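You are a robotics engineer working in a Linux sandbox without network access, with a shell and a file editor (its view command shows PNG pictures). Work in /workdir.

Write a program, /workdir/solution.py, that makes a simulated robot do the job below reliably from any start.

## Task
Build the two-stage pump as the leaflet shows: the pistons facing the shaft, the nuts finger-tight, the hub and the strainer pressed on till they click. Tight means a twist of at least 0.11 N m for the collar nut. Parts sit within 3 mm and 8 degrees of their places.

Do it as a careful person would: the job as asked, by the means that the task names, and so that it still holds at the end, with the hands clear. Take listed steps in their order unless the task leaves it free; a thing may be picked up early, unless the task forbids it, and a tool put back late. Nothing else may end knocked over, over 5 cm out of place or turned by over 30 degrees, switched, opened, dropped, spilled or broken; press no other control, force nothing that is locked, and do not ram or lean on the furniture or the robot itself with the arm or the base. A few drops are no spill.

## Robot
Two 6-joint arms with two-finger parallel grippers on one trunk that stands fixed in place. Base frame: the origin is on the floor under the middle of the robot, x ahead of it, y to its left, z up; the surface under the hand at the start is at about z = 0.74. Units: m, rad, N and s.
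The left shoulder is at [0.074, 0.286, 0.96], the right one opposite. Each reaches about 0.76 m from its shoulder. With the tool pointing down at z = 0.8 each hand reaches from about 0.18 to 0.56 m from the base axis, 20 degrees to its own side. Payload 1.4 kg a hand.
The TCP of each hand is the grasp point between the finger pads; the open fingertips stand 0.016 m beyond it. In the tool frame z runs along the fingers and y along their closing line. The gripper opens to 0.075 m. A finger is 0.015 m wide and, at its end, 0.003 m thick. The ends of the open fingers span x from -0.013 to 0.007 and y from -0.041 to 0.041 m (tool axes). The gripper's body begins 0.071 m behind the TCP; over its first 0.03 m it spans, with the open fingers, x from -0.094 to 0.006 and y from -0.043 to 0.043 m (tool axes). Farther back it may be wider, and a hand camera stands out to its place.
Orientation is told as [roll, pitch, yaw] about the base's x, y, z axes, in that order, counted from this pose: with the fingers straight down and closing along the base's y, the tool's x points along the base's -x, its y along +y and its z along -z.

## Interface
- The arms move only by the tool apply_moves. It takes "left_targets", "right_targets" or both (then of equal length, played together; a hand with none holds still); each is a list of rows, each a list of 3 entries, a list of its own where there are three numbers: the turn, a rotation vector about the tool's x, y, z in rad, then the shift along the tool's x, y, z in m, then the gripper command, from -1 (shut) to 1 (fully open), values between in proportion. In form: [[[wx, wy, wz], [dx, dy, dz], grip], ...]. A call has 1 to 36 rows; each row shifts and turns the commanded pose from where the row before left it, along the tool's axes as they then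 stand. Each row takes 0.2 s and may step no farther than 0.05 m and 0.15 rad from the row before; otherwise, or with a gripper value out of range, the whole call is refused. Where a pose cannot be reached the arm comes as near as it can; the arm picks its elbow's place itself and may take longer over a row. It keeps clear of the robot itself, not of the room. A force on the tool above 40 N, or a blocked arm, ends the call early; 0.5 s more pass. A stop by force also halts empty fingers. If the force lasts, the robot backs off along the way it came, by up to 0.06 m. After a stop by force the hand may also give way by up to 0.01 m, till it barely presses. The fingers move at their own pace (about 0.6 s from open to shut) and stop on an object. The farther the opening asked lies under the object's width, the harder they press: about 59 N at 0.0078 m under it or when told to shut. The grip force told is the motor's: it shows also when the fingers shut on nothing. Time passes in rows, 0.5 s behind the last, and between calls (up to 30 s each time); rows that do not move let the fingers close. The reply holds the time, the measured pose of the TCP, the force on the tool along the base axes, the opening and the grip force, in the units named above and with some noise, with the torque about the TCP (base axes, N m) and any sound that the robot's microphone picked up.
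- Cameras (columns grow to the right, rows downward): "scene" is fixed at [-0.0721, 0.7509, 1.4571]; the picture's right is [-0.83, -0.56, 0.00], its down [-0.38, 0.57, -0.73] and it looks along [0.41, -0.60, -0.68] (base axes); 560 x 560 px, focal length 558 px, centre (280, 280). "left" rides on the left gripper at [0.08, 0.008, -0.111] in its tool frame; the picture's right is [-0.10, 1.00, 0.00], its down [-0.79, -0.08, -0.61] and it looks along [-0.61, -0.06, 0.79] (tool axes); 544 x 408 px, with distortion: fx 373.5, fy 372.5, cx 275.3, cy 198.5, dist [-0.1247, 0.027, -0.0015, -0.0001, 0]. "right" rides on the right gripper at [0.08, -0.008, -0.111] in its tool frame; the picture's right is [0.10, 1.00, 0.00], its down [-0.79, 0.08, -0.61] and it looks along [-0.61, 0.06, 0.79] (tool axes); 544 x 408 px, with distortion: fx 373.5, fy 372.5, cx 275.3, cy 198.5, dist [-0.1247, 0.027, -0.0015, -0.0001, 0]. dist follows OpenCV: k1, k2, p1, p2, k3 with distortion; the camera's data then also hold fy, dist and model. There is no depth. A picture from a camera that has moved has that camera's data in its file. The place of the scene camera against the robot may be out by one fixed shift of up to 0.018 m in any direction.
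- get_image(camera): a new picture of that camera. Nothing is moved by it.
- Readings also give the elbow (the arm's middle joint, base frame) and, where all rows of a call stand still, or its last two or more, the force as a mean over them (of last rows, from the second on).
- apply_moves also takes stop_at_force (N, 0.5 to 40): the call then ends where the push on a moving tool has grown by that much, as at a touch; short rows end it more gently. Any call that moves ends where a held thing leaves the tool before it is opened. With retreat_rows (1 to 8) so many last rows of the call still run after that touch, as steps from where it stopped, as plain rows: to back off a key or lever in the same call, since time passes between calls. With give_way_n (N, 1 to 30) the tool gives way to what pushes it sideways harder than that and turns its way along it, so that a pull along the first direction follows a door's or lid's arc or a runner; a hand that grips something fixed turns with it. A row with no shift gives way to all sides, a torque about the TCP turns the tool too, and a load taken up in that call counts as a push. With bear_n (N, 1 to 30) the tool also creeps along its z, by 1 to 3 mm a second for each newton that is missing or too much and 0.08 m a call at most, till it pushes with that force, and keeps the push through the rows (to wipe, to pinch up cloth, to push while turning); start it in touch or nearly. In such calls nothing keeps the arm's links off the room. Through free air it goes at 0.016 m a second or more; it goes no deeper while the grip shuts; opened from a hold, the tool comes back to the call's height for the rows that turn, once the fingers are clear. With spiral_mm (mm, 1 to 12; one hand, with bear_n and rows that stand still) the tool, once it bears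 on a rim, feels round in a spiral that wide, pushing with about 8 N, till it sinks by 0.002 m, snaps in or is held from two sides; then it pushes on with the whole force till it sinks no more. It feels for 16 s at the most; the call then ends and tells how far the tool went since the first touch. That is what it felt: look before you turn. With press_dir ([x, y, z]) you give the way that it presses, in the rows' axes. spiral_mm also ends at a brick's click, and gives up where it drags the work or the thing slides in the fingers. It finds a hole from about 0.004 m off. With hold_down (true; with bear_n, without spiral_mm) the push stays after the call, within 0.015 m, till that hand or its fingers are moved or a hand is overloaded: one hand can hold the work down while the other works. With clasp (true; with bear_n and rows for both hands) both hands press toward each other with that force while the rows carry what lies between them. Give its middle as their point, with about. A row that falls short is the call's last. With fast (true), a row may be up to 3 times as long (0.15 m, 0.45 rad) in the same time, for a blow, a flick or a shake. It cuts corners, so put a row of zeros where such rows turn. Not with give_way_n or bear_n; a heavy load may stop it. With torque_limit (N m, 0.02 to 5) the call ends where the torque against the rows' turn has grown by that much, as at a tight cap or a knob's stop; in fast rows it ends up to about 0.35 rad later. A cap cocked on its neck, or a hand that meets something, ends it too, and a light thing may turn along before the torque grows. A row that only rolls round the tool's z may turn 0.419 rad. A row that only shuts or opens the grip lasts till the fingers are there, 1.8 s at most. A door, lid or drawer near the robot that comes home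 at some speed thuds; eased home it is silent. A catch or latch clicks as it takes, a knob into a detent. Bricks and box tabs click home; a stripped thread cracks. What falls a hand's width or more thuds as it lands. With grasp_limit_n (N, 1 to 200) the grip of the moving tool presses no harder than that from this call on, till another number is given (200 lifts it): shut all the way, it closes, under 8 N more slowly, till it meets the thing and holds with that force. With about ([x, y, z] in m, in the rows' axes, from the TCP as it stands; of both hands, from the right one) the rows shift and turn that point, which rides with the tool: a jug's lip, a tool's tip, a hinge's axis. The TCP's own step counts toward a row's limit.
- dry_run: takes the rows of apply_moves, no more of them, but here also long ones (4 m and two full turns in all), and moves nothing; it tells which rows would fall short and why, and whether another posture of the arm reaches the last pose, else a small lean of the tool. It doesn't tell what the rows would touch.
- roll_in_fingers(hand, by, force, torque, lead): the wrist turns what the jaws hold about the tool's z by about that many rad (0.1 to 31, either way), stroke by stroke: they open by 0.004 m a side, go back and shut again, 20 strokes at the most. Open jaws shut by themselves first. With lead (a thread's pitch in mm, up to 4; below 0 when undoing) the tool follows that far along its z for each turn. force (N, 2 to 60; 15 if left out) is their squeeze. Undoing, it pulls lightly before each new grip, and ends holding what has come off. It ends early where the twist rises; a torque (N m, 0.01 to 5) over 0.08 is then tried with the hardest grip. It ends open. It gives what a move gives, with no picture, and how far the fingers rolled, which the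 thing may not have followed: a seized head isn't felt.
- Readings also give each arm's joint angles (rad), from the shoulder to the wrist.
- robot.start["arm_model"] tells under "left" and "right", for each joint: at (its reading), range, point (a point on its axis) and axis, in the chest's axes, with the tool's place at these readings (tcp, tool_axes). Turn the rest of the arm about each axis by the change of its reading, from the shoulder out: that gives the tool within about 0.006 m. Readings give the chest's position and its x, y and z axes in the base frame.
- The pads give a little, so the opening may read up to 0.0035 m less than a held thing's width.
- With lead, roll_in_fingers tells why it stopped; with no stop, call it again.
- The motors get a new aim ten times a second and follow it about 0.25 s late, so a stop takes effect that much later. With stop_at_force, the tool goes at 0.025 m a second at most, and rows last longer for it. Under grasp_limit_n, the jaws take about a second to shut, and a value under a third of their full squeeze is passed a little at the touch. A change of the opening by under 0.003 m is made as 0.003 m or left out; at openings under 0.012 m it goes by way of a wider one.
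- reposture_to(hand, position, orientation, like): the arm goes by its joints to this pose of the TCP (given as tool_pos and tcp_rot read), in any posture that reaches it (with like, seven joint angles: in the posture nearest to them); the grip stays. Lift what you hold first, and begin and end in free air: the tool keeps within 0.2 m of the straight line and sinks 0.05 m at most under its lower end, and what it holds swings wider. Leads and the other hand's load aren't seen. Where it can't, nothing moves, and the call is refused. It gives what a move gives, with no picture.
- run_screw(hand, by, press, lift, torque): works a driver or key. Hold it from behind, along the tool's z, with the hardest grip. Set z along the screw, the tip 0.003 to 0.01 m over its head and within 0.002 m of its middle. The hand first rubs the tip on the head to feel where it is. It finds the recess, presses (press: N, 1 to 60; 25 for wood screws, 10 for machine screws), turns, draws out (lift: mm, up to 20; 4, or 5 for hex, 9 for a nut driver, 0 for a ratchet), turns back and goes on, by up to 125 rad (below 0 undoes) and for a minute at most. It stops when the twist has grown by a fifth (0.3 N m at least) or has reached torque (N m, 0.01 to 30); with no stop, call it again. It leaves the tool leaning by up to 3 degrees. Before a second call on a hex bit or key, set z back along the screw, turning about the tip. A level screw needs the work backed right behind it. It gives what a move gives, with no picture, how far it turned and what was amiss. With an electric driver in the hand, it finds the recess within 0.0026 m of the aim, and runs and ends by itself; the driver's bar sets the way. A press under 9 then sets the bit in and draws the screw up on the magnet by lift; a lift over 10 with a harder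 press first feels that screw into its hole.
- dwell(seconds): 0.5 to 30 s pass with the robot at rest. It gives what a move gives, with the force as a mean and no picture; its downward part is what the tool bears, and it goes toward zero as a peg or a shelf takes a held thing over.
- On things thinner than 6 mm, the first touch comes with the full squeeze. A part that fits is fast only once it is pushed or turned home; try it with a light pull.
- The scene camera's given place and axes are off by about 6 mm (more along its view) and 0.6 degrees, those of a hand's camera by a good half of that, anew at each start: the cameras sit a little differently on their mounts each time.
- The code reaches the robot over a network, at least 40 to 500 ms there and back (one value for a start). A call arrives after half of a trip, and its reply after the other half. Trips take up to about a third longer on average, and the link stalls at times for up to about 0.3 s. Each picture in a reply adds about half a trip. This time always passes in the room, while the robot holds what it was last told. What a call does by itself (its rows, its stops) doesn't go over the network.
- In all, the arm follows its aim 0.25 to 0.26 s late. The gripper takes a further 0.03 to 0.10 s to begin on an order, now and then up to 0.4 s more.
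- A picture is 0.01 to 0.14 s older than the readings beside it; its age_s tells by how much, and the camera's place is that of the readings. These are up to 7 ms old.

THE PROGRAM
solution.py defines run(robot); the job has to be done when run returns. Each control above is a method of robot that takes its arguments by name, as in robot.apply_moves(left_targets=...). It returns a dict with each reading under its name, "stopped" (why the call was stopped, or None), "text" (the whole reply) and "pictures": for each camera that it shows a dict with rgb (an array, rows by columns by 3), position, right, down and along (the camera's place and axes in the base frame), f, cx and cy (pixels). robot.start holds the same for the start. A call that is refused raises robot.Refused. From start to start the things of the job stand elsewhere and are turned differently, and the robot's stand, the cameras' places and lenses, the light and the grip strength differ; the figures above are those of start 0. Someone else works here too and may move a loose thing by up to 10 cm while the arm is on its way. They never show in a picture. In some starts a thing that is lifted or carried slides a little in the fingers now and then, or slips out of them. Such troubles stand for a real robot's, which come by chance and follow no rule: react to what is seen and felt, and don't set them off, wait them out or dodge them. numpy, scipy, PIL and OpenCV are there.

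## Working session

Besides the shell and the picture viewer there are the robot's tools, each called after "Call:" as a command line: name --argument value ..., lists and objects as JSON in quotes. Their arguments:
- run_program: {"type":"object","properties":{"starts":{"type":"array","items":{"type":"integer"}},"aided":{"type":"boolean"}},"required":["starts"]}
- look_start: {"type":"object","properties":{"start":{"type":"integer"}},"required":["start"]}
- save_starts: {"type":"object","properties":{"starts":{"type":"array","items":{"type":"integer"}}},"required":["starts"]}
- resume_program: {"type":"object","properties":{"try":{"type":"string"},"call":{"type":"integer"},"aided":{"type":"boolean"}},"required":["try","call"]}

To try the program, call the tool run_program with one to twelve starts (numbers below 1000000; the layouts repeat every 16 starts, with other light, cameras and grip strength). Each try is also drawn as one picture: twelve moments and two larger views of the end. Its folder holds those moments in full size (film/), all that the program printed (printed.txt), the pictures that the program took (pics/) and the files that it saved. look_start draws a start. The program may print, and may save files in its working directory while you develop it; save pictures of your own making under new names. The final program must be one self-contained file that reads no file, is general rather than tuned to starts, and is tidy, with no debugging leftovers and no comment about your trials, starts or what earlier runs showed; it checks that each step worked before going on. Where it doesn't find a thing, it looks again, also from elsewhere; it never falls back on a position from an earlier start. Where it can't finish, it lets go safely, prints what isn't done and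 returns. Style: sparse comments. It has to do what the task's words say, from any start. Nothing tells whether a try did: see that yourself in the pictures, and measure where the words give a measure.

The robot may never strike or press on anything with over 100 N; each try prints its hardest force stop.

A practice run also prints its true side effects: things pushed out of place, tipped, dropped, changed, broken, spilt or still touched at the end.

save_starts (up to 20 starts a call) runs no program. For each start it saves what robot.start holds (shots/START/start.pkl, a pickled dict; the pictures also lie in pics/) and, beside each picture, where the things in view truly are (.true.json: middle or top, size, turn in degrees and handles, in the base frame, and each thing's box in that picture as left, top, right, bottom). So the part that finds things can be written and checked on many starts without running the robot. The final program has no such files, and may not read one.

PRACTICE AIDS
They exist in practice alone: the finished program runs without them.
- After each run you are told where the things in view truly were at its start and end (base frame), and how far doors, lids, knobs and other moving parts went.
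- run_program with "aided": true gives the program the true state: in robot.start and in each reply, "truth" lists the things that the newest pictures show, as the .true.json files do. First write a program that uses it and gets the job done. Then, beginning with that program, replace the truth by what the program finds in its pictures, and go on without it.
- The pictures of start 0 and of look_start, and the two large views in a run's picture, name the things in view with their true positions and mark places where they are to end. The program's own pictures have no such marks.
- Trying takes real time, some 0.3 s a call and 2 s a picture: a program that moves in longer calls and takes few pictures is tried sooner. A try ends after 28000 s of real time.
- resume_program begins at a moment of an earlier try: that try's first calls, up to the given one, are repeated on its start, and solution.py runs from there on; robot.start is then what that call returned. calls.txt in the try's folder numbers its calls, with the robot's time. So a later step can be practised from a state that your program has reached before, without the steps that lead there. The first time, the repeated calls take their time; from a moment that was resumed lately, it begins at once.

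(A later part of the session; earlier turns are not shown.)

```bash
cd /workdir; cat src/50_scene.py src/60_plan.py
```

```text
# ---------------------------------------------------------------- what stands on the table

class Grasp:
    """A tool pose in a part's frame, with the opening that holds the part and the one that passes it."""

    def __init__(self, pose, width, opening, price=0.0):
        self.pose, self.width, self.opening, self.price = pose, width, opening, price


class Grip:
    """Two faces of a part, `width` apart along y about `at`, that the fingertips may pass from `top` down to `low`.
    The part offers them again turned by each of `yaws`."""

    def __init__(self, width, low, top, yaws=range(0, 360, 10), at=(0, 0), slack=4.5):
        self.width, self.low, self.top, self.slack = np.array([width, low, top, slack]) * MM
        self.yaws, self.at = np.array(yaws) * DEG, np.array(at) * MM

    def grasps(self, yaws, pitch, roll=0.0, flip=0.0, rise=0.0, price=0.0):
        """A positive pitch leans the hand toward its camera; a roll lifts one finger above the other."""
        cos, sin = math.cos(roll), math.sin(roll)
        depth = min(self.top - self.low - rise - self.slack * sin, (self.width * sin + 8 * MM) / cos if roll else 1)
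        width, bite = self.width * cos + depth * sin, depth * cos - self.width * sin
        rotation = rot(X * roll) @ rot(Z * flip) @ rot(-Y * pitch) @ DOWN
        crossing = np.r_[np.clip(6 * math.sin(pitch), -4, 4) * MM, 0, TIP - max(abs(pitch) - 0.7, 0) * 8 * MM]
        drop = (6 * MM - abs(crossing[0])) * abs(math.sin(pitch))
        middle = np.r_[self.at + [0, (width * cos - self.width) / 2], self.top - depth + width * sin / 2 + drop]
        pose, price = frame(middle - rotation @ crossing, rotation), price + max(0.0, 6 - bite / MM) * 0.5
        return [Grasp(flat(yaw=yaw) @ pose, width, width + 2 * self.slack, price) for yaw in yaws if bite > 2.4 * MM]


def wall(outer, inner, low, top):
    """The grip with one finger in a ring's bore."""
    inner = math.sqrt(inner ** 2 - 36)
    return Grip(outer - inner, low, top, range(0, 360, 15), (0, -(outer + inner) / 2), slack=3.2)


class Kind:
    """A sort of part. It looks the same after a turn by `period` (0: round). It is fitted by its first grip."""

    def __init__(self, name, pieces, count, period, grips, tilts=(), step=1.2):
        self.name, self.count, self.period, self.grips = name, count, period * DEG, grips
        self.shape = Shape(pieces, step, step / 2.4)
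        self.skin, self.cloud = self.shape.skin(0.75 * step), self.shape.skin(4)
        self.height, self.radius = self.shape.high[2], norm(self.shape.hull[:, :2]).max()
        self.crown = self.cloud[self.cloud[:, 2] > 0.4 * self.height]
        self.rests = [self.rest(tilt * DEG) for tilt in (0, *tilts)]

    def rest(self, tilt):
        """The pose on level ground with the middle over the origin."""
        pose = frame(rotation=rot(Y * tilt)) @ frame(-self.shape.middle)
        return shifted(pose, -Z * carry(pose, self.shape.hull)[:, 2].min())


IDLER = Kind("idler gear", gear() + rod(6, 20, 41.5, 1.5, GREY), 1, 36, [Grip(12, 26, 40)])
SHAFT = Kind("drive shaft", shaft(), 1, 36, [Grip(15, 62, 87)], tilts=[98])
PLATE = Kind("port plate", port_plate(), 1, 360, [Grip(37, 9, 17.6), wall(18.4, 11.8, 8, 17.6)])
ECCENTRIC = Kind("eccentric bearing", bearing(20, 16.4, 12.6, 9.85, 13.8, WARM), 1, 0,
                 [Grip(40, 3, 13.8), wall(20, 9.85, 1, 13.8)])
PISTON = Kind("piston element", piston(), 3, 360,
              [Grip(24, 11, 25.7, (0, 180), (-1, 0)), Grip(39.1, 10, 22, (90,), (0, 5.1))])
CARRIER = Kind("bearing carrier", carrier(), 1, 120, [Grip(43, 10, 19), wall(21.4, 17.85, 8.5, 19)])
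NUT = Kind("collar nut", nut(), 3, 60, [Grip(13, 4.5, 16, range(30, 360, 60)), Grip(14, 3, 16, range(0, 180, 15))])
BEARING = Kind("shaft bearing", bearing(17.5, 14.8, 10.5, 7.7, 10.8, GREY), 1, 0,
               [Grip(35, 3, 10.8), wall(17.5, 7.7, 0.5, 10.8)])
SPACER = Kind("bronze spacer", [Prism(circle(11.9), 0, 9.7, WARM, rims=(0.6, 1)), hole(circle(7.8), 0, 9.7, rims=(0.3, 1))],
              1, 0, [Grip(24, 2.5, 9.7), wall(11.9, 7.8, 0.5, 9.7)])
HUB = Kind("coupling hub", hub(), 1, 120, [Grip(40, 3.5, 13), Grip(8.7, 14, 24, (90, 210, 330), (0, -15.3), 3.5)])
STRAINER = Kind("suction strainer", strainer(), 1, 0, [Grip(35, 30, 52)], tilts=[90])
SPIDER = Kind("drive spider", spider(), 1, 60,
              [Grip(40, 3.5, 10.3, range(0, 360, 60)), Grip(6.3, 0.5, 10.3, range(30, 360, 60), (18, 0), 3)])
BOARD = Kind("gear board", gear_board(), 1, 180, [], step=2.5)
KINDS = [BOARD, PLATE, CARRIER, SHAFT, STRAINER, IDLER, ECCENTRIC, HUB, SPIDER, BEARING, PISTON, SPACER, NUT]
HOUSING = Shape(housing(), 2.5, 1.0)
HOUSING_SKIN = HOUSING.skin(1.0)
PLATE_HOLES, PLATE_BOSS = Shape(plate_holes()), Shape([Prism(circle(18.4), 7, 17.6)])
THROW = Shape([eccentric()], 1.0)


class Part:
    def __init__(self, kind, pose):
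        self.kind, self.pose, self.fitted = kind, pose, False
        self.belief, self.range, self.lift, self.spins = 5.0, 0.0, 0.0, 0.0

    @property
    def solid(self):
        return self.kind.shape, self.pose

    @property
    def middle(self):
        return carry(self.pose, self.kind.shape.middle)

    @property
    def upright(self):
        return tilt_of(self.pose) < 0.5


class Relief:
    """The height of everything over the table. Where the hand is above it, it can also come and go straight up."""
    CELL, CORNER, SIZE = 1.5 * MM, np.array([-0.1, -0.8]), (740, 1070)

    def __init__(self, clouds=(), base=None):
        self.heights = np.full(self.SIZE, TABLE, np.float32) if base is None else base.heights.copy()
        for cloud in clouds:
            np.maximum.at(self.heights, self.cells(cloud), cloud[:, 2].astype(np.float32))
        self._grown = {}

    def cells(self, points):
        cell = np.clip((points[..., :2] - self.CORNER) / self.CELL, 0, np.array(self.SIZE) - 1).astype(np.int32)
        return cell[..., 0], cell[..., 1]

    def grown(self, margin):
        if margin not in self._grown:
            size = 2 * round(margin * MM / self.CELL) + 1
            self._grown[margin] = cv2.dilate(self.heights, cv2.getStructuringElement(cv2.MORPH_ELLIPSE, (size, size)))
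        return self._grown[margin]

    def rise(self, poses, cloud, margin):
        """How far each pose would have to rise for the cloud to clear all that is within `margin` mm sideways."""
        heights, result = self.grown(margin), [np.zeros(0)]
        for first in range(0, len(poses), 200):
            some = np.asarray(poses[first:first + 200], np.float32)
            points = cloud.astype(np.float32) @ some[:, :3, :3].transpose(0, 2, 1) + some[:, None, :3, 3]
            result.append((heights[self.cells(points)] - points[..., 2]).max(1))
        return np.concatenate(result)


def slab(x0, x1, y0, y1, height):
    grid = np.mgrid[x0:x1:MM, y0:y1:MM].reshape(2, -1).T
    return np.c_[grid, np.full(len(grid), height)]


class Scene:
    """The pump and the parts. `guesses` holds all that was ever sighted, `parts` the likeliest set of them."""

    def __init__(self):
        self.pump, self.guesses, self.parts = None, [], []
        self.ground = Relief([slab(-0.1, 0.13, -0.42, 0.42, 0.91)])
        self.floor = self.ground

    def on_pump(self, x=0.0, y=0.0, z=0.0, yaw=0.0):
        return self.pump @ flat(x * MM, y * MM, z * MM, yaw)

    def by_pump(self, part):
        return (np.abs(carry(inv(self.pump), part.middle)[:2]) < 0.125).all()

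    @staticmethod
    def in_reach(spot):
        return 0.16 < spot[0] < 0.73 and abs(spot[1]) < 0.62

    def loose(self, kind=None):
        return [part for part in self.parts if not part.fitted and kind in (None, part.kind)]

    def fitted(self, kind=None):
        return [part for part in self.parts if part.fitted and kind in (None, part.kind)]

    def missing(self):
        return [kind for kind in KINDS if sum(part.kind is kind and part.belief > 0.8 for part in self.parts) < kind.count]

    def fixed(self):
        return [(HOUSING, self.pump)] + [part.solid for part in self.fitted()]

    def solids(self, without=()):
        return [(HOUSING, self.pump)] + [part.solid for part in self.parts if part not in without]

    def sort_out(self):
        self.guesses, self.parts = [part for part in self.guesses if part.belief > 0], []
        for part in sorted(self.guesses, key=lambda part: -part.belief - 10 * part.fitted):
            inside = any(other.kind.shape.envelops(carry(inv(other.pose) @ part.pose, part.kind.cloud)).mean() > 0.25
                         for other in self.loose() if norm(other.middle - part.middle) < 0.12)
            if part.fitted or not inside and sum(other.kind is part.kind for other in self.parts) < part.kind.count:
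                self.parts.append(part)
        self.floor = Relief(self.skins([part for part in self.loose() if part.kind is not BOARD]), self.ground)

    def footings(self, kind, pose, eye):
        """The poses along the line of sight at which the part would rest on something."""
        middle, floor = carry(pose, kind.shape.middle), self.ground if kind is BOARD else self.floor
        foot = carry(pose, kind.shape.hull)[:, 2].min()
        slide = (eye - middle) / (eye - middle)[2]
        heights = floor.heights[floor.cells(middle + slide * (TABLE - foot + np.arange(0, 0.1, 0.002))[:, None])]
        for level in np.unique(heights.round(3)):
            placed = shifted(pose, slide * (level - foot))
            cloud = carry(placed, kind.cloud)
            sunk = floor.heights[floor.cells(cloud)] - cloud[:, 2] > 0.004
            if abs(floor.heights[floor.cells(carry(placed, kind.shape.middle))] - level) < 0.001 and sunk.mean() < 0.1:
                yield placed

    def skins(self, without):
        return [carry(self.pump, HOUSING_SKIN)] + [carry(part.pose, part.kind.skin) for part in self.parts
                                                   if part not in without]

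    def relief(self, without=()):
        """All that is known, with a ramp behind it where the leaflet may lean."""
        relief = Relief(self.skins(without), self.ground)
        xs, ys = (Relief.CORNER[k] + Relief.CELL * np.arange(Relief.SIZE[k]) for k in (0, 1))
        foot = np.where(np.abs(ys - self.pump[1, 3]) < 0.4, max(0.6, self.pump[0, 3] + 0.16), 0.8)
        for part in self.loose():
            beside = np.abs(ys - part.middle[1]) < 0.12
            foot[beside] = np.maximum(foot[beside], part.middle[0] + part.kind.radius + 0.025)
        relief.heights = np.maximum(relief.heights, np.clip(TABLE + 1.7 * (xs[:, None] - foot), 0, 1.03), dtype=np.float32)
        return relief

    def free_spots(self, part):
        """Places well clear of everything else, within the patch of table on which things were found."""
        grid = np.mgrid[0.2:0.6:0.02, -0.5:0.5:0.02].reshape(2, -1).T
        grid = grid[(grid @ self.patch[:, :2].T + self.patch[:, 2] < -part.kind.radius / 2).all(1)]
        relief = self.relief([part])
        room = cv2.distanceTransform((relief.heights < TABLE + MM).astype(np.uint8), cv2.DIST_L2, 5) * Relief.CELL
        room = room[relief.cells(grid)] - part.kind.radius
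        return grid[room > 0.022], room[room > 0.022]
# ---------------------------------------------------------------- choosing arm, grasp and pose

class Seat:
    """Where a part belongs. On its way down it has to find a hole or pin `mouth` mm above the goal; the hand may
    let go up to `leeway` mm short of it. The goals move with the `anchor`, if there is one."""

    def __init__(self, kind, goals, mouth, leeway=0, anchor=None):
        self.kind, self.goals, self.mouth, self.leeway = kind, np.array(goals), mouth * MM, leeway * MM
        self.anchor = anchor

    def nearest(self, pose):
        return self.goals[norm(gaps(self.goals, pose[None])).argmin()]

    def follow(self, change):
        if self.kind is SHAFT:
            self.goals = self.goals @ flat(yaw=-yaw_of(change))
        else:
            self.goals = change @ self.goals


class Plan:
    def __init__(self, cost, arm, part, grasp, goal):
        self.cost, self.arm, self.part, self.grasp, self.goal, self.final = cost, arm, part, grasp, goal, False


def cheapest(plans):
    return min((plan for plan in plans if plan and plan.cost < np.inf), key=lambda plan: plan.cost, default=None)


@functools.cache
def level_grasps(kind):
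    grip = kind.grips[0]
    return [grasp for pitch in (0, 7, 14, 20, 26, 32, 40, -12, -24) for grasp in grip.grasps(grip.yaws, pitch * DEG)]


@functools.cache
def rough_grasps(kind):
    """Also shallow, steep and lopsided ones, which do for fetching a part from an awkward place."""
    grasps, first = list(level_grasps(kind)), kind.grips[0]
    for pitch in (46, 52, 60, -36):
        grasps += first.grasps(first.yaws, pitch * DEG)
    for grip in kind.grips:
        for flip in (0, math.pi)[:1 if len(grip.yaws) > 30 else 2]:
            for pitch in (0, 14, 26, 38, -14):
                for rise in (0, 11.5 * MM - grip.low)[:1 + (grip.low < 10 * MM)]:
                    grasps += grip.grasps(grip.yaws, pitch * DEG, 0, flip, rise, 1.0)
        for flip in (0, math.pi):
            for pitch in (0, 14, 26, -14):
                for roll in (12, 20, 27, 33):
                    grasps += grip.grasps(grip.yaws, pitch * DEG, roll * DEG, flip, 0, 1.5 + (roll / 22) ** 2)
    return grasps


def grasps_of(part, rough=False):
    if part.upright:
        return rough_grasps(part.kind) if rough else level_grasps(part.kind)
    under, grip = math.atan2(-part.pose[2, 1], -part.pose[2, 0]), part.kind.grips[0]
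    return [grasp for lean in np.arange(38, 125, 4) * DEG
            for grasp in grip.grasps([under], lean) + grip.grasps([under + math.pi], -lean)]


def lean_cost(poses):
    pitch = np.arcsin(np.clip(-poses[:, 2, 0], -1, 1))
    return np.where(pitch < -0.02, 0.3 + np.abs(pitch / (36 * DEG)) ** 2, np.abs(pitch / (28 * DEG)) ** 2.3)


def strain(arm, poses, lift=0.0):
    """A cost for nearing the arm's limits at the poses and up to `lift` above them; infinite beyond them."""
    joints, room = arm.chain.solve(poses)
    able = np.flatnonzero(room > 0)
    if len(able) and np.any(lift):
        raised = poses[able].copy()
        raised[:, 2, 3] += np.broadcast_to(lift, len(poses))[able]
        room[able] = np.minimum(room[able], arm.chain.solve(raised, joints[able])[1] + 0.03)
    awkward = 0.08 * joints[:, 5] ** 2 + 0.5 * (joints[:, 4] - 1.57) ** 2
    return np.where(room > 0, 4 * np.maximum(0.3 - room, 0) + awkward, np.inf)


def crowding(poses, openings, relief, leeway=0.0):
    """A cost for how near the hand comes to things at the poses; infinite where it would touch."""
    cost = np.where(relief.rise(poses, BODY_SKIN, 6) < leeway - 4 * MM, 0.0, np.inf)
    for side, skin in FINGER_SKINS.items():
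        fingers = poses.copy()
        fingers[:, :3, 3] += poses[:, :3, 1] * side * np.reshape(openings, (-1, 1)) / 2
        for margin, price in ((1.5, np.inf), (3, 1.0), (6, 0.4), (10, 0.15)):
            able = np.flatnonzero(np.isfinite(cost))
            cost[able[relief.rise(fingers[able], skin, margin) > leeway]] += price
    return cost


def pose_costs(arm, kind, places, grasps, others, leeway=0.0):
    """For each place of a part (rows) and each grasp (columns), the cost of having the hand there."""
    poses = (places[:, None] @ np.array([grasp.pose for grasp in grasps])).reshape(-1, 4, 4)
    cost = np.full(len(poses), np.inf)
    away = poses[:, :2, 3] - arm.chain.shoulder[:2]
    spin = np.arctan2(-poses[:, 0, 1], poses[:, 1, 1]) - np.arctan2(away[:, 1], away[:, 0])
    able = np.flatnonzero((poses[:, 2, 2] < -0.4) & (np.cos(spin) > -0.6) & (norm(away - 0.25 * poses[:, :2, 2]) < 0.56))
    lift = np.repeat(others.rise(places, kind.cloud, MARGIN), len(grasps))[able]
    cost[able] = strain(arm, poses[able], np.maximum(lift, 0.02) + HEADROOM) + lean_cost(poses[able])
    able = np.flatnonzero(np.isfinite(cost))
    cost[able] += crowding(poses[able], np.tile([grasp.opening for grasp in grasps], len(places))[able], others, leeway)
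    return cost.reshape(len(places), len(grasps))


class Planner:
    def __init__(self, arms, scene):
        self.arms, self.scene, self.failed = arms, scene, []

    def picks(self, arm, part, others, rough=False):
        """The grasps by which the arm can take the part, the cheapest first, and their costs."""
        grasps = grasps_of(part, rough)
        cost = pose_costs(arm, part.kind, part.pose[None], grasps, others)[0] + [grasp.price for grasp in grasps]
        poses = part.pose @ np.array([grasp.pose for grasp in grasps])
        for owner, pose in self.failed:
            gap = gaps(poses, pose[None])
            cost += 1.2 * (norm(gap[:, :3]) < 0.02) * (norm(gap[:, 3:]) < 0.4) * (owner is arm)
        order = np.argsort(cost)[:np.isfinite(cost).sum()]
        return [grasps[k] for k in order], cost[order]

    def effort(self, part, others, rough=True):
        return min(min(self.picks(arm, part, others, rough)[1], default=np.inf) for arm in self.arms)

    def move(self, part, goals, extra=0.0, leeway=0.0, most=200, rough=False):
        """The cheapest way to take the part to one of the goals, each of which has its own extra cost."""
        others, plans = self.scene.relief([part]), []
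        for arm in self.arms:
            grasps, picks = (column[:most] for column in self.picks(arm, part, others, rough))
            if len(grasps) and len(goals):
                cost = pose_costs(arm, part.kind, goals, grasps, others, leeway) + picks + np.reshape(extra, (-1, 1))
                goal, grasp = np.unravel_index(cost.argmin(), cost.shape)
                plans.append(Plan(cost.min(), arm, part, grasps[grasp], goals[goal]))
        return cheapest(plans)

    def place(self, arm, goals, extra=0.0, leeway=0.0):
        """The cheapest goal for what the arm holds, as it holds it."""
        part, grasp = arm.load, Grasp(inv(arm.hold), arm.opening, arm.opening + 7 * MM)
        if len(goals) == 0:
            return None
        cost = pose_costs(arm, part.kind, goals, [grasp], self.scene.relief([part]), leeway)[:, 0] + extra
        return cheapest([Plan(cost.min(), arm, part, grasp, goals[cost.argmin()])])

    def stands(self, part, upright=True):
        """Poses on free table, with a cost for each."""
        spots, room = self.scene.free_spots(part)
        reach = norm(spots[:, None] - [arm.chain.shoulder[:2] for arm in self.arms])
        cost = 20 * np.maximum(0.06 - room, 0) + 5 * np.abs(reach - 0.36).min(1) + norm(spots - part.middle[:2]) / 2
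        chosen = []
        for bias in (0, 8 * np.maximum(reach.max(1) - 0.42, 0), 4 * norm(spots - part.middle[:2])):
            for _ in range(min(4, len(spots))):
                chosen.append(np.argmin(cost + bias + 9 * (norm(spots[:, None] - spots[chosen]) < 0.05).any(1)))
        yaws, rest = np.arange(0, 360, 30) * DEG, np.eye(4) if upright else part.kind.rests[1]
        poses = [flat(*spots[k], TABLE, yaw) @ rest for k in chosen for yaw in yaws]
        return np.array(poses).reshape(-1, 4, 4), np.repeat(cost[chosen], len(yaws))

    def stages(self, part, seat):
        """Upright poses on free table, with the cost of going on from each to the seat."""
        kind, others, grasps = part.kind, self.scene.relief([part]), level_grasps(part.kind)
        stands, cost = self.stands(part)
        rest = np.full(len(stands), np.inf)
        for arm in self.arms if len(stands) else ():
            seating = pose_costs(arm, kind, seat.goals, grasps, others, seat.leeway).min(0)
            best = np.argsort(seating)[:16]
            rest = np.minimum(rest, (pose_costs(arm, kind, stands, [grasps[k] for k in best], others) + seating[best]).min(1))
        best = np.argsort(cost + rest)[:min(70, np.isfinite(rest).sum())]
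        return stands[best], (cost + rest)[best]

    def staging(self, part, seat):
        return self.move(part, *self.stages(part, seat), most=40, rough=True)

    def relaying(self, part, _):
        """The cheapest way to lay a lying part where it can be stood up."""
        if part.upright:
            return None
        (stands, cost), others = self.stands(part, False), self.scene.relief([part])
        righting = [grasp for grasp in grasps_of(part) if grasp.pose[2, 2] < -0.5]
        cost += np.min([pose_costs(arm, part.kind, stands, righting, others).min(1) for arm in self.arms], 0)
        return self.move(part, stands, cost, most=24)

    def clearing(self, part, _):
        """The cheapest way to set aside a neighbour that keeps the hand off the part."""
        plans, now = [], self.effort(part, self.scene.relief([part]))
        for other in self.scene.loose():
            if now > 3 and other is not part and other.kind is not BOARD and norm(other.middle - part.middle) < 0.2:
                then = self.effort(part, self.scene.relief([part, other]))
                if then < now - 2:
                    stands, cost = self.stands(other, other.upright)
                    far = norm(stands[:, :2, 3] - part.middle[:2]) > 0.15
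                    plans.append(self.move(other, stands[far], cost[far] + then, most=24, rough=True))
        return cheapest(plans)

    def choose(self, seat, parts, direct=True):
        """The next move toward filling the seat with one of the parts."""
        best = cheapest(self.move(part, seat.goals, leeway=seat.leeway) for part in parts if direct and part.upright)
        if best:
            best.final = True
        for detour, price in ((self.staging, 2.0), (self.clearing, 6.0), (self.relaying, 11.0)):
            if not best or best.cost > price + 2:
                plan = cheapest(detour(part, seat) for part in parts)
                if plan:
                    plan.cost += price
                    best = cheapest([best, plan])
        if not best:
            raise Trouble(f"no way is found to take the {seat.kind.name}")
        return best
```

```bash
cd /workdir; cat src/75_handle.py src/80_job.py dev/a3.py dev/n1.py dev/dbg.py
```

```text
# ---------------------------------------------------------------- taking, setting down and fitting one part

class Handler:
    def __init__(self, survey, planner):
        self.survey, self.planner, self.scene, self.arms = survey, planner, survey.scene, survey.arms

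    def see_part(self, arm, view, part, spread):
        """Fits a resting part; what it seems to be off in height is put down to the arm."""
        others = self.survey.nearby(arm, view, [part])
        fit = refit(view, part.kind, part.pose, others, spread)
        note("  part", fit.quality, fit.weakest, fit.count, fit.state * 1e3)  #dbg
        show(view, "part", [(view, part.kind.shape, fit.move @ part.pose, others)])  #dbg
        if fit.quality < 0.33:
            return False
        part.pose = fit.move @ part.pose
        if part.kind is PLATE:
            spin_plate(view, part, others)
        if part.upright:
            part.pose = shifted(part.pose, -Z * fit.state[2])
            arm.offset = frame(-Z * fit.state[2]) @ arm.offset
        return True

    def see_held(self, arm, view, loose=False):
        """Fits the part in the fingers, where it may have slid."""
        part, kind, pose = arm.load, arm.load.kind, view.tool @ arm.hold
        axis = pose[:3, 2]
        across = unit(np.cross(view.tool[:3, 1], axis))
        about = frame(carry(view.tool, Z * 0.01), np.c_[across, np.cross(axis, across), axis])
        sights = [(view, kind.shape, pose, self.survey.nearby(arm, view, [part]))]
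        spin = 2 if kind.period else 0
        fit = Fit(sights, about, sizes((1.2, 0.4, 1.2), (0.3, 0.8, spin)), (5, 3, 2))
        sigma = sizes((3, 2, 3), (15, 5, 8)) if loose else sizes((3, 0.5, 4), (0.5, 6, 2 * spin))
        wide = best_fit(sights, about, sigma, (10, 6, 3, 2), scatter(sigma, 24 if loose or fit.quality < 0.4 else 4))
        note("  held", fit.quality, fit.count, fit.state * 1e3, "wide", wide.quality, wide.state * 1e3)  #dbg
        if wide.quality > fit.quality + 0.04:
            fit = wide
        part.pose = fit.move @ pose
        if kind is PLATE:
            part.pose = Fit([(view, PLATE_HOLES, part.pose, sights[0][3] + [(PLATE_BOSS, part.pose)])], part.pose,
                            sizes(0, (0, 0, 2)), (5, 3, 2)).move @ part.pose
        show(view, "held", [(view, kind.shape, part.pose, sights[0][3])])  #dbg
        if fit.quality < 0.25:
            raise Trouble(f"the {kind.name} isn't seen in the hand")
        arm.hold = inv(view.tool) @ part.pose

    def see_fitted(self, arm, view, part):
        """Follows a fitted part, which may lean and turn in its play."""
        kind, others = part.kind, self.survey.nearby(arm, view, [part])
        if kind is SHAFT and not self.scene.fitted(ECCENTRIC):
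            poses = [part.pose @ flat(yaw=k * kind.period) for k in range(10)]
            scores = 0.6 * part.spins + spin_scores(view, kind.shape, poses, others)
            note("  throw", scores - scores.max())  #dbg
            part.pose, part.spins = poses[scores.argmax()], np.roll(scores, -scores.argmax())
        sigma = sizes(0.3, (0.7, 0.7, 4 if kind.period else 0))
        fit = best_fit([(view, kind.shape, part.pose, others)], part.pose, sigma, (6, 3, 2),
                       [sizes(0, (0, 0, turn)) for turn in ((0, 9, -9, 18) if kind in (IDLER, HUB) else (0,))])
        note("  fitted", kind.name, fit.quality, fit.count, fit.state * 1e3, untwist(inv(self.scene.pump) @ fit.move @ part.pose) * 1e3)  #dbg
        show(view, "fitted", [(view, kind.shape, fit.move @ part.pose, others)])  #dbg
        if fit.quality > 0.3:
            part.pose = fit.move @ part.pose

    def approach(self, plan):
        """Looks at the part from above; tells whether the plan still holds."""
        arm, part, scene = plan.arm, plan.part, self.scene
        relief, pose = scene.relief(), part.pose @ plan.grasp.pose
        self.survey.make_way(arm, relief)
        arm.grip = grip_for(plan.grasp.opening + 0.03)
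        height = max(relief.rise(pose[None], hand_cloud(SPAN), MARGIN)[0] + 0.015, 0.045)
        arm.travel(shifted(pose, Z * height), relief)
        view = arm.look()
        self.survey.locate(arm, view)
        seen = take_stock(view, scene, close=True)
        show(view, "stock", [(view, *other.solid, ()) for other in scene.loose()])  #dbg
        note("  seen", [other.kind.name for other in seen], gaps((part.pose @ plan.grasp.pose)[None], pose[None])[0] * 1e3)  #dbg
        if part not in seen and not self.see_part(arm, view, part, 5):
            part.belief = 0
            scene.sort_out()
            self.survey.search(part.kind, part.middle)
            return False
        cost = pose_costs(arm, part.kind, part.pose[None], [plan.grasp], scene.relief([part]))[0, 0]
        moved = gaps((part.pose @ plan.grasp.pose)[None], pose[None])[0]
        return cost < plan.cost + 0.8 and norm(moved[:3]) < 0.02 and norm(moved[3:]) < 0.25

    def grab(self, plan):
        arm, part, grasp = plan.arm, plan.part, plan.grasp
        pose = part.pose @ grasp.pose
        self.planner.failed.append((arm, pose))
        height = max(self.scene.relief().rise(pose[None], hand_cloud(grasp.opening), 8)[0], 0) + 5 * MM
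        arm.grip = grip_for(grasp.opening)
        arm.nudge(shifted(pose, Z * height))
        for _ in range(2):
            if not self.see_part(arm, arm.look(), part, 2.5):
                raise Trouble(f"the {part.kind.name} isn't where it was")
            pose = part.pose @ grasp.pose
            far = norm(arm.gap(pose)[:2]) > 4 * MM
            arm.settle(shifted(pose, Z * height), MM, 3)
            if not far:
                break
        if arm.sink(pose) > 2.5 * MM:
            raise Trouble(f"the fingers meet something by the {part.kind.name}")
        hold = inv(arm.pose) @ part.pose
        arm.shut(15 if part.kind is SPIDER else 200)
        note("  closed", arm.opening * 1e3, grasp.width * 1e3, untwist(hold @ grasp.pose) * 1e3, arm.force)  #dbg
        if not -5 * MM < arm.opening - grasp.width < 3 * MM or arm.opening < 1.5 * MM:
            arm.open(grasp.opening)
            raise Trouble(f"the fingers miss the {part.kind.name}")
        hold[1, 3] = inv(grasp.pose)[1, 3]
        arm.take(part, hold)
        arm.shift(Z * 0.012)
        arm.check_load()
        self.see_held(arm, arm.look(), loose=grasp.price > 0.9)
        self.planner.failed.pop()

    def release(self, arm):
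        part = arm.load
        arm.relax()
        part.pose = arm.pose @ arm.hold
        arm.open(arm.opening + 8 * MM)
        arm.load = None
        rise = Relief([carry(part.pose, part.kind.skin)]).rise(arm.pose[None], arm.cloud(), 8)[0]
        arm.shift(Z * (max(rise, 0) + 8 * MM))

    def set_down(self, arm, goal):
        part, relief = arm.load, self.scene.relief([arm.load])
        arm.travel(shifted(goal, Z * 0.015) @ inv(arm.hold), relief)
        self.see_held(arm, arm.look())
        arm.settle(shifted(goal, Z * 0.008) @ inv(arm.hold), 2 * MM)
        arm.press(4, 0.014)
        arm.check_load()
        note("  down", self.height(arm, goal) * 1e3)  #dbg
        self.release(arm)
        part.pose = shifted(goal, (part.pose[:3, 3] - goal[:3, 3]) * [1, 1, 0])
        part.belief, part.range, part.spins = 5.0, 0.3, 0.0
        self.scene.sort_out()

    def put_aside(self, arm, seat=None):
        """Sets down what the arm holds, upright if it can."""
        part, planner = arm.load, self.planner
        plan = seat and seat.kind is part.kind and planner.place(arm, *planner.stages(part, seat))
        plan = plan or planner.place(arm, *planner.stands(part))
        plan = plan or len(part.kind.rests) > 1 and planner.place(arm, *planner.stands(part, False))
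        if not plan:
            raise Failure(f"the {part.kind.name} can't be set down as it is held")
        self.set_down(arm, plan.goal)

    def fetch(self, seat, parts=None):
        """Ends with a part held so that it can go to the seat. Given parts are only stood where that is easy."""
        for _ in range(10):
            if not self.scene.loose(seat.kind):
                self.survey.search(seat.kind, self.scene.pump[:3, 3])
            plan = self.planner.choose(seat, parts or self.scene.loose(seat.kind), not parts)
            arm, part = plan.arm, plan.part
            note(part.kind.name, arm.side, plan.cost, plan.final, "tool", (part.pose @ plan.grasp.pose)[2, :2] / -DEG, part.middle, plan.grasp.width * 1e3)  #dbg
            if not self.approach(plan):
                if parts and part not in self.scene.parts:
                    return None
                continue
            self.grab(plan)
            direct = plan.final and self.planner.place(arm, seat.goals, leeway=seat.leeway)
            if direct:
                return direct
            planned = not plan.final and self.planner.place(arm, plan.goal[None])
            if planned and planned.cost < plan.cost:
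                self.set_down(arm, plan.goal)
            else:
                self.put_aside(arm, seat)
            if parts and part in parts and part.upright:
                return None
        raise Trouble(f"the {seat.kind.name} can't be taken")

    @staticmethod
    def height(arm, goal):
        return (arm.pose @ arm.hold)[2, 3] - goal[2, 3] + max(arm.force[2], 0) / RIGIDITY

    def sight(self, arm, seat):
        """Sees pump, held part and seat anew; gives the goal."""
        arm.check_load()
        view = arm.look()
        self.survey.locate(arm, view)
        self.see_held(arm, view)
        if seat.anchor:
            before = seat.anchor.pose
            self.see_fitted(arm, view, seat.anchor)
            seat.follow(seat.anchor.pose @ inv(before))
        return seat.nearest(arm.load.pose)

    def align(self, arm, seat, height, within):
        """Brings the held part over its seat, by what the camera sees of both."""
        for _ in range(3):
            goal = self.sight(arm, seat)
            gap = gaps(shifted(goal, Z * height)[None], (arm.pose @ arm.hold)[None])[0]
            note("  align", gap * 1e3)  #dbg
            if norm(gap[:2]) < within and norm(gap[3:]) < 25 * within:
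                break
            arm.settle(shifted(goal, Z * height) @ inv(arm.hold), 0.7 * within, 4)
            if norm(gap[:2]) < 2 * within and norm(gap[3:]) < 50 * within:
                break
        return goal

    def lower(self, arm, goal, leeway):
        """Presses lightly for as long as the part sinks; tells whether it has come near enough to the goal."""
        before = np.inf
        while before - 1.5 * MM > (height := self.height(arm, goal)) > leeway + 2.5 * MM:
            before = height
            arm.press(6, height)
            arm.check_load()
            note("  press", self.height(arm, goal) * 1e3, gaps(goal[None], (arm.pose @ arm.hold)[None])[0] * 1e3, arm.force, sounds(arm))  #dbg
        return height <= leeway + 2.5 * MM

    def insert(self, arm, seat, goal):
        """Lowers the held part till it bears on its seat; gives the goal."""
        part, relief = arm.load, self.scene.relief([arm.load])
        height = max(relief.rise(goal[None], part.kind.cloud, 4)[0], seat.mouth) + 7 * MM
        arm.travel(shifted(goal, Z * height) @ inv(arm.hold), relief)
        goal, height = self.align(arm, seat, height, 1.2 * MM), seat.mouth + 3 * MM
        arm.sink(shifted(goal, Z * height) @ inv(arm.hold))
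        for attempt in range(4):
            height = max(height, self.height(arm, goal))
            goal = self.align(arm, seat, height, 0.5 * MM)
            if self.lower(arm, goal, seat.leeway):
                return goal
            arm.press(8, spiral_mm=2 + attempt)
            note("  spiral", self.height(arm, goal) * 1e3, arm.force, sounds(arm))  #dbg
            if self.lower(arm, goal, seat.leeway):
                return goal
            height = self.height(arm, goal) + 3 * MM
            arm.relax()
            arm.shift(Z * 4 * MM)
        raise Trouble(f"the {part.kind.name} doesn't go into its place")

    def recover(self):
        """Frees the hands after a mishap."""
        for arm in self.arms:
            part = arm.load
            if part and arm.holding:
                self.put_aside(arm)
            elif part:
                arm.load, part.belief, part.pose = None, 0, arm.pose @ arm.hold
                self.scene.sort_out()
                self.survey.search(part.kind, part.middle)
            rise = self.scene.relief().rise(arm.pose[None], arm.cloud(), MARGIN)[0]
            if rise > 0:
                arm.shift(Z * (rise + HEADROOM))
# ---------------------------------------------------------------- the leaflet's steps

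def turns(step):
    return np.arange(0, 360, step) * DEG


class Job:
    def __init__(self, robot):
        self.arms = [Arm(robot, side) for side in ("left", "right")]
        self.scene = Scene()
        self.survey = Survey(self.arms, self.scene)
        self.planner = Planner(self.arms, self.scene)
        self.handler = Handler(self.survey, self.planner)

    def persist(self, action, *arguments):
        """Runs an action, and again after each mishap."""
        for _ in range(6):
            try:
                self.handler.recover()
                return action(*arguments)
            except Trouble as trouble:
                print(f"Trying again: {trouble}.")
                note("TROUBLE", trouble)  #dbg
                reason = trouble
        raise Failure(reason)

    def seat(self, kind):
        on, fitted = self.scene.on_pump, self.scene.fitted
        if kind is IDLER:
            return Seat(kind, [on(0, -30, 21, yaw) for yaw in turns(30)], 15)
        if kind is SHAFT:
            mesh = 18 * DEG - yaw_of(inv(self.scene.pump) @ fitted(IDLER)[0].pose)
            return Seat(kind, [on(0, 0, 21, mesh + yaw) for yaw in turns(36)], 15, anchor=fitted(IDLER)[0])
        if kind is PLATE:
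            return Seat(kind, [on(0, 0, 45.8)], 49.4)
        shaft = fitted(SHAFT)[0]
        if kind is ECCENTRIC:
            return Seat(kind, [shaft.pose @ flat(1.5 * MM, 0, 42.6 * MM, yaw) for yaw in turns(36)], 13, anchor=shaft)
        if kind is PISTON:
            angle = STUDS[::-1][len(fitted(kind))]
            return Seat(kind, [on(*polar(STUD_RING, angle), 52.8, angle)], 42.4)
        if kind is CARRIER:
            return Seat(kind, [on(0, 0, 78.7, yaw) for yaw in turns(120)], 17)
        if kind is NUT:
            angle = STUDS[::-1][len(fitted(kind))]
            return Seat(kind, [on(*polar(STUD_RING, angle), 86, yaw) for yaw in turns(15)], 9, 9)
        if kind is STRAINER:
            return Seat(kind, [on(-88, 0, 32.6, yaw) for yaw in turns(15)], 13, 6)
        if kind is SPIDER:
            hub = fitted(HUB)[0]
            return Seat(kind, [hub.pose @ flat(0, 0, 13 * MM, yaw) for yaw in turns(60)], 12, 5, hub)
        level, mouth, leeway = {BEARING: (65.3, 22.6, 6), SPACER: (76.2, 11.5, 0), HUB: (86, 14, 6)}[kind]
        return Seat(kind, [shaft.pose @ flat(0, 0, level * MM, yaw) for yaw in turns(15)], mouth, leeway, shaft)

    def install(self, kind):
        handler, seat = self.handler, self.seat(kind)
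        plan = handler.fetch(seat)
        arm, part = plan.arm, plan.part
        goal = handler.insert(arm, seat, plan.goal)
        arm.press(28 if kind in (HUB, STRAINER) else 10, 0.01 * (kind in (HUB, STRAINER)))
        note("  home", handler.height(arm, goal) * 1e3, arm.force, sounds(arm))  #dbg
        handler.release(arm)
        part.pose, part.fitted = goal, True
        self.scene.sort_out()
        arm.open(SPAN)
        view = arm.look()
        self.survey.locate(arm, view)
        handler.see_fitted(arm, view, part)
def run(robot):
    global REC,JOB
    REC=Rec(robot)
    if RESUME: JOB=job=load_state(RESUME)
    else:
        JOB=job=Job(REC); job.survey.calibrate(); save_state(job,'cal')
    if job.survey.views:
        job.survey.find_parts(); note([(p.kind.name,round(float(p.belief),1)) for p in job.scene.parts]); save_state(job,'survey')
    order=[IDLER,SHAFT,PLATE,ECCENTRIC,PISTON,PISTON,PISTON,CARRIER]
    for i in range(len(job.scene.fitted()),len(order)):
        try: job.persist(job.install,order[i])
        except Failure as f: print('FAIL',f); break
        save_state(job,str(i))
def tr(name):
    return [(t['centre'],t['yaw'],t['tilt']) for t in (REC.seen or []) if t['name']==name and t['centre'][2]>.8]
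def st(arm,goal,tag):
    r=arm.reply; note(tag,'h %.2f'%(Handler.height(arm,goal)*1e3),gaps(goal[None],(arm.pose@arm.hold)[None])[0]*1e3,'F',arm.force,'T',r[arm.side+'_wrist_torque'],'op',arm.opening*1e3,r[arm.side+'_grip_force'],sounds(arm),{k:v for k,v in r.items() if not k.startswith(('left_','right_','chest','time','text','stopped','pictures','truth'))})
def run(robot):
    global REC,JOB
    REC=Rec(robot); JOB=job=load_state(RESUME); h=job.handler
    seat=Seat(NUT,[job.scene.on_pump(*polar(47,STUDS[0]),86,y) for y in turns(15)],9,9)
    plan=h.fetch(seat); arm=plan.arm
    goal=h.insert(arm,seat,plan.goal); st(arm,goal,'in')
    arm.press(4,.006); st(arm,goal,'pressed')
    h.sight(arm,seat); note(tr('collar nut'))
    axis=goal[:3,3]
    def sweep(a,**o):
        n=int(abs(a)/.14)+1; aim=arm.aim
        return arm.move([turned(aim,Z*a*k/n,axis) for k in range(1,n+1)],**o)
    for i in range(3):
        way=(arm.aim[:3,:3].T@-Z).round(5).tolist()
        sweep(-60*DEG,bear_n=3,press_dir=way); st(arm,goal,'turned')
        h.sight(arm,seat); note(tr('collar nut'))
        arm.relax(); arm.open(.021); sweep(60*DEG); arm.look(); note(tr('collar nut')); arm.shut(15); st(arm,goal,'shut')
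    arm.open(.021)
    for i in range(3):
        arm._take(REC.roll_in_fingers(hand=arm.side,by=12,force=15,torque=0.15,lead=1.25)); arm.command=arm.reading; st(arm,goal,'rolled')
        v=arm.look(); note(tr('collar nut')); show(v,'nut',[(v,NUT.shape,goal,())])
        print(arm.reply['text'][-600:])
import os, pickle, time, io, sys
np.set_printoptions(precision=2,suppress=True,linewidth=220)
class Rec:
    def __init__(s,robot,n=0): s.robot=robot; s.start=robot.start; s.n=n; s.Refused=robot.Refused; s.last=robot.start; s.seen=None; s.cpu=time.process_time(); globals().update(CALLS=open('mycalls.txt','w'),LOG=open('log.txt','w'))
    def __getattr__(s,name):
        f=getattr(s.robot,name)
        def call(**kw):
            t0=time.time(); c0=time.process_time(); r=f(**kw); s.n+=1
            rows=kw.get('left_targets') or kw.get('right_targets') or []; side='left' if 'left_targets' in kw else 'right'
            extra=[l[:200] for l in r.get('text','').split('\n') if not l.startswith(('time','left_','right_','chest','left joints','right joints','stops so far'))] if name!='get_image' else ''
            CALLS.write(f"{s.n} {name} {side if rows else ''} rows {len(rows)} {({k:v for k,v in kw.items() if 'targets' not in k})} cpu {c0-s.cpu:.2f} wall {time.time()-t0:.2f} sim {r.get('time_s',0)-s.last['time_s'] if 'time_s' in r else 0:.1f} | {r.get(side+'_tool_pos')} {r.get(side+'_wrist_force')} {r.get(side+'_wrist_torque')} op {r.get(side+'_opening')} | {r.get('stopped') or ''} {extra or ''}\n"); CALLS.flush(); s.cpu=time.process_time()
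            if 'time_s' in r: s.last=r
            if 'truth' in r and r['truth']: s.seen=r['truth']
            return r
        return call
REC=LOG=None; T0=time.time(); SHOWN=[0]
def fmt(a):
    if isinstance(a,(float,np.floating)): return '%.3g'%a
    if isinstance(a,np.ndarray): return '['+' '.join(('%.1f' if np.abs(a).max()>1.5 else '%.3f')%v for v in a.ravel())+']'
    if isinstance(a,list): return ' '.join(fmt(v) for v in a)
    return str(a)
def note(*a): print(f'{REC.n if REC else 0:4d}',*[fmt(v) for v in a],flush=True,file=LOG)
def sounds(arm):
    return [l[:160] for l in arm.reply['text'].split('\n') if not l.startswith(('time','left_','right_','chest','left joints','right joints','stopped in'))]
def show(view,tag,sights):
    if REC is None: return
    os.makedirs('v',exist_ok=True); SHOWN[0]+=1
    px=[view.edges(*s[1:])[2] for s in sights]
    pickle.dump(dict(rgb=view.rgb,px=px,tag=tag,n=REC.n,pose=view.pose,tool=view.tool,side=view.arm.side,opening=view.opening,mount=view.arm.mount,
       truth=getattr(REC,'seen',None),solids=[(name_of(s[1]),s[2]) for s in sights],others=[(name_of(o[0]),o[1]) for o in sights[0][3]],
       cam=dict(focal=view.focal,centre=view.centre,dist=view.dist),pump=JOB.scene.pump),open(f'v/{REC.n:04d}_{SHOWN[0]:04d}_{tag}.pkl','wb'))
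def named():
    d={'HOUSING':HOUSING}
    for k in KINDS: d['K:'+k.name]=k; d['S:'+k.name]=k.shape
    for n,v in globals().items():
        if isinstance(v,Shape): d[n]=v
    return d
def name_of(o): return next((n for n,v in named().items() if v is o),'?')
def save_state(job,tag):
    ids={id(v):n for n,v in named().items()}; ids[id(REC)]='REC'
    for n,v in globals().items():
        if isinstance(v,type) and v.__module__==Job.__module__: ids[id(v)]='C:'+n
    class P(pickle.Pickler):
        def persistent_id(s,o): return ids.get(id(o))
        def reducer_override(s,o):
            if id(type(o)) in ids: return (object.__new__,(type(o),),{k:({} if k=='_grown' else None if k in('_slopes','_tints') else v) for k,v in o.__dict__.items()})
            return NotImplemented
    P(open(f'state_{tag}.pkl','wb')).dump((REC.n,job)); note('STATE',tag,'real %.0f s'%(time.time()-T0),'sim',REC.last['time_s'])
def load_state(path):
    d=named(); d['REC']=REC
    class U(pickle.Unpickler):
        def persistent_load(s,n): return globals()[n[2:]] if n.startswith('C:') else d[n]
    REC.n,job=U(open(path,'rb')).load(); return job
def truth_parts(T):
    out=[]
    for t in T:
        k=[k for k in KINDS if k.name==t['name']][0]; yaw=(t['yaw']+(90 if k in(PLATE,CARRIER) else 0))*DEG
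        R=rot(Z*yaw) if t['tilt']<45 else rot(Z*(yaw+math.pi/2))@rot(Y*t['tilt']*DEG)
        out.append(Part(k,frame(np.array(t['centre'])-R@k.shape.middle,R)))
        if t['tilt']<45: out[-1].pose[2,3]=t['foot_top_z'][0]
    return out

def dbg_lead(arm):
    if REC: CALLS.write('      lead %s\n'%fmt(gaps(arm.command[None],arm.reading[None])[0]*1e3))
```

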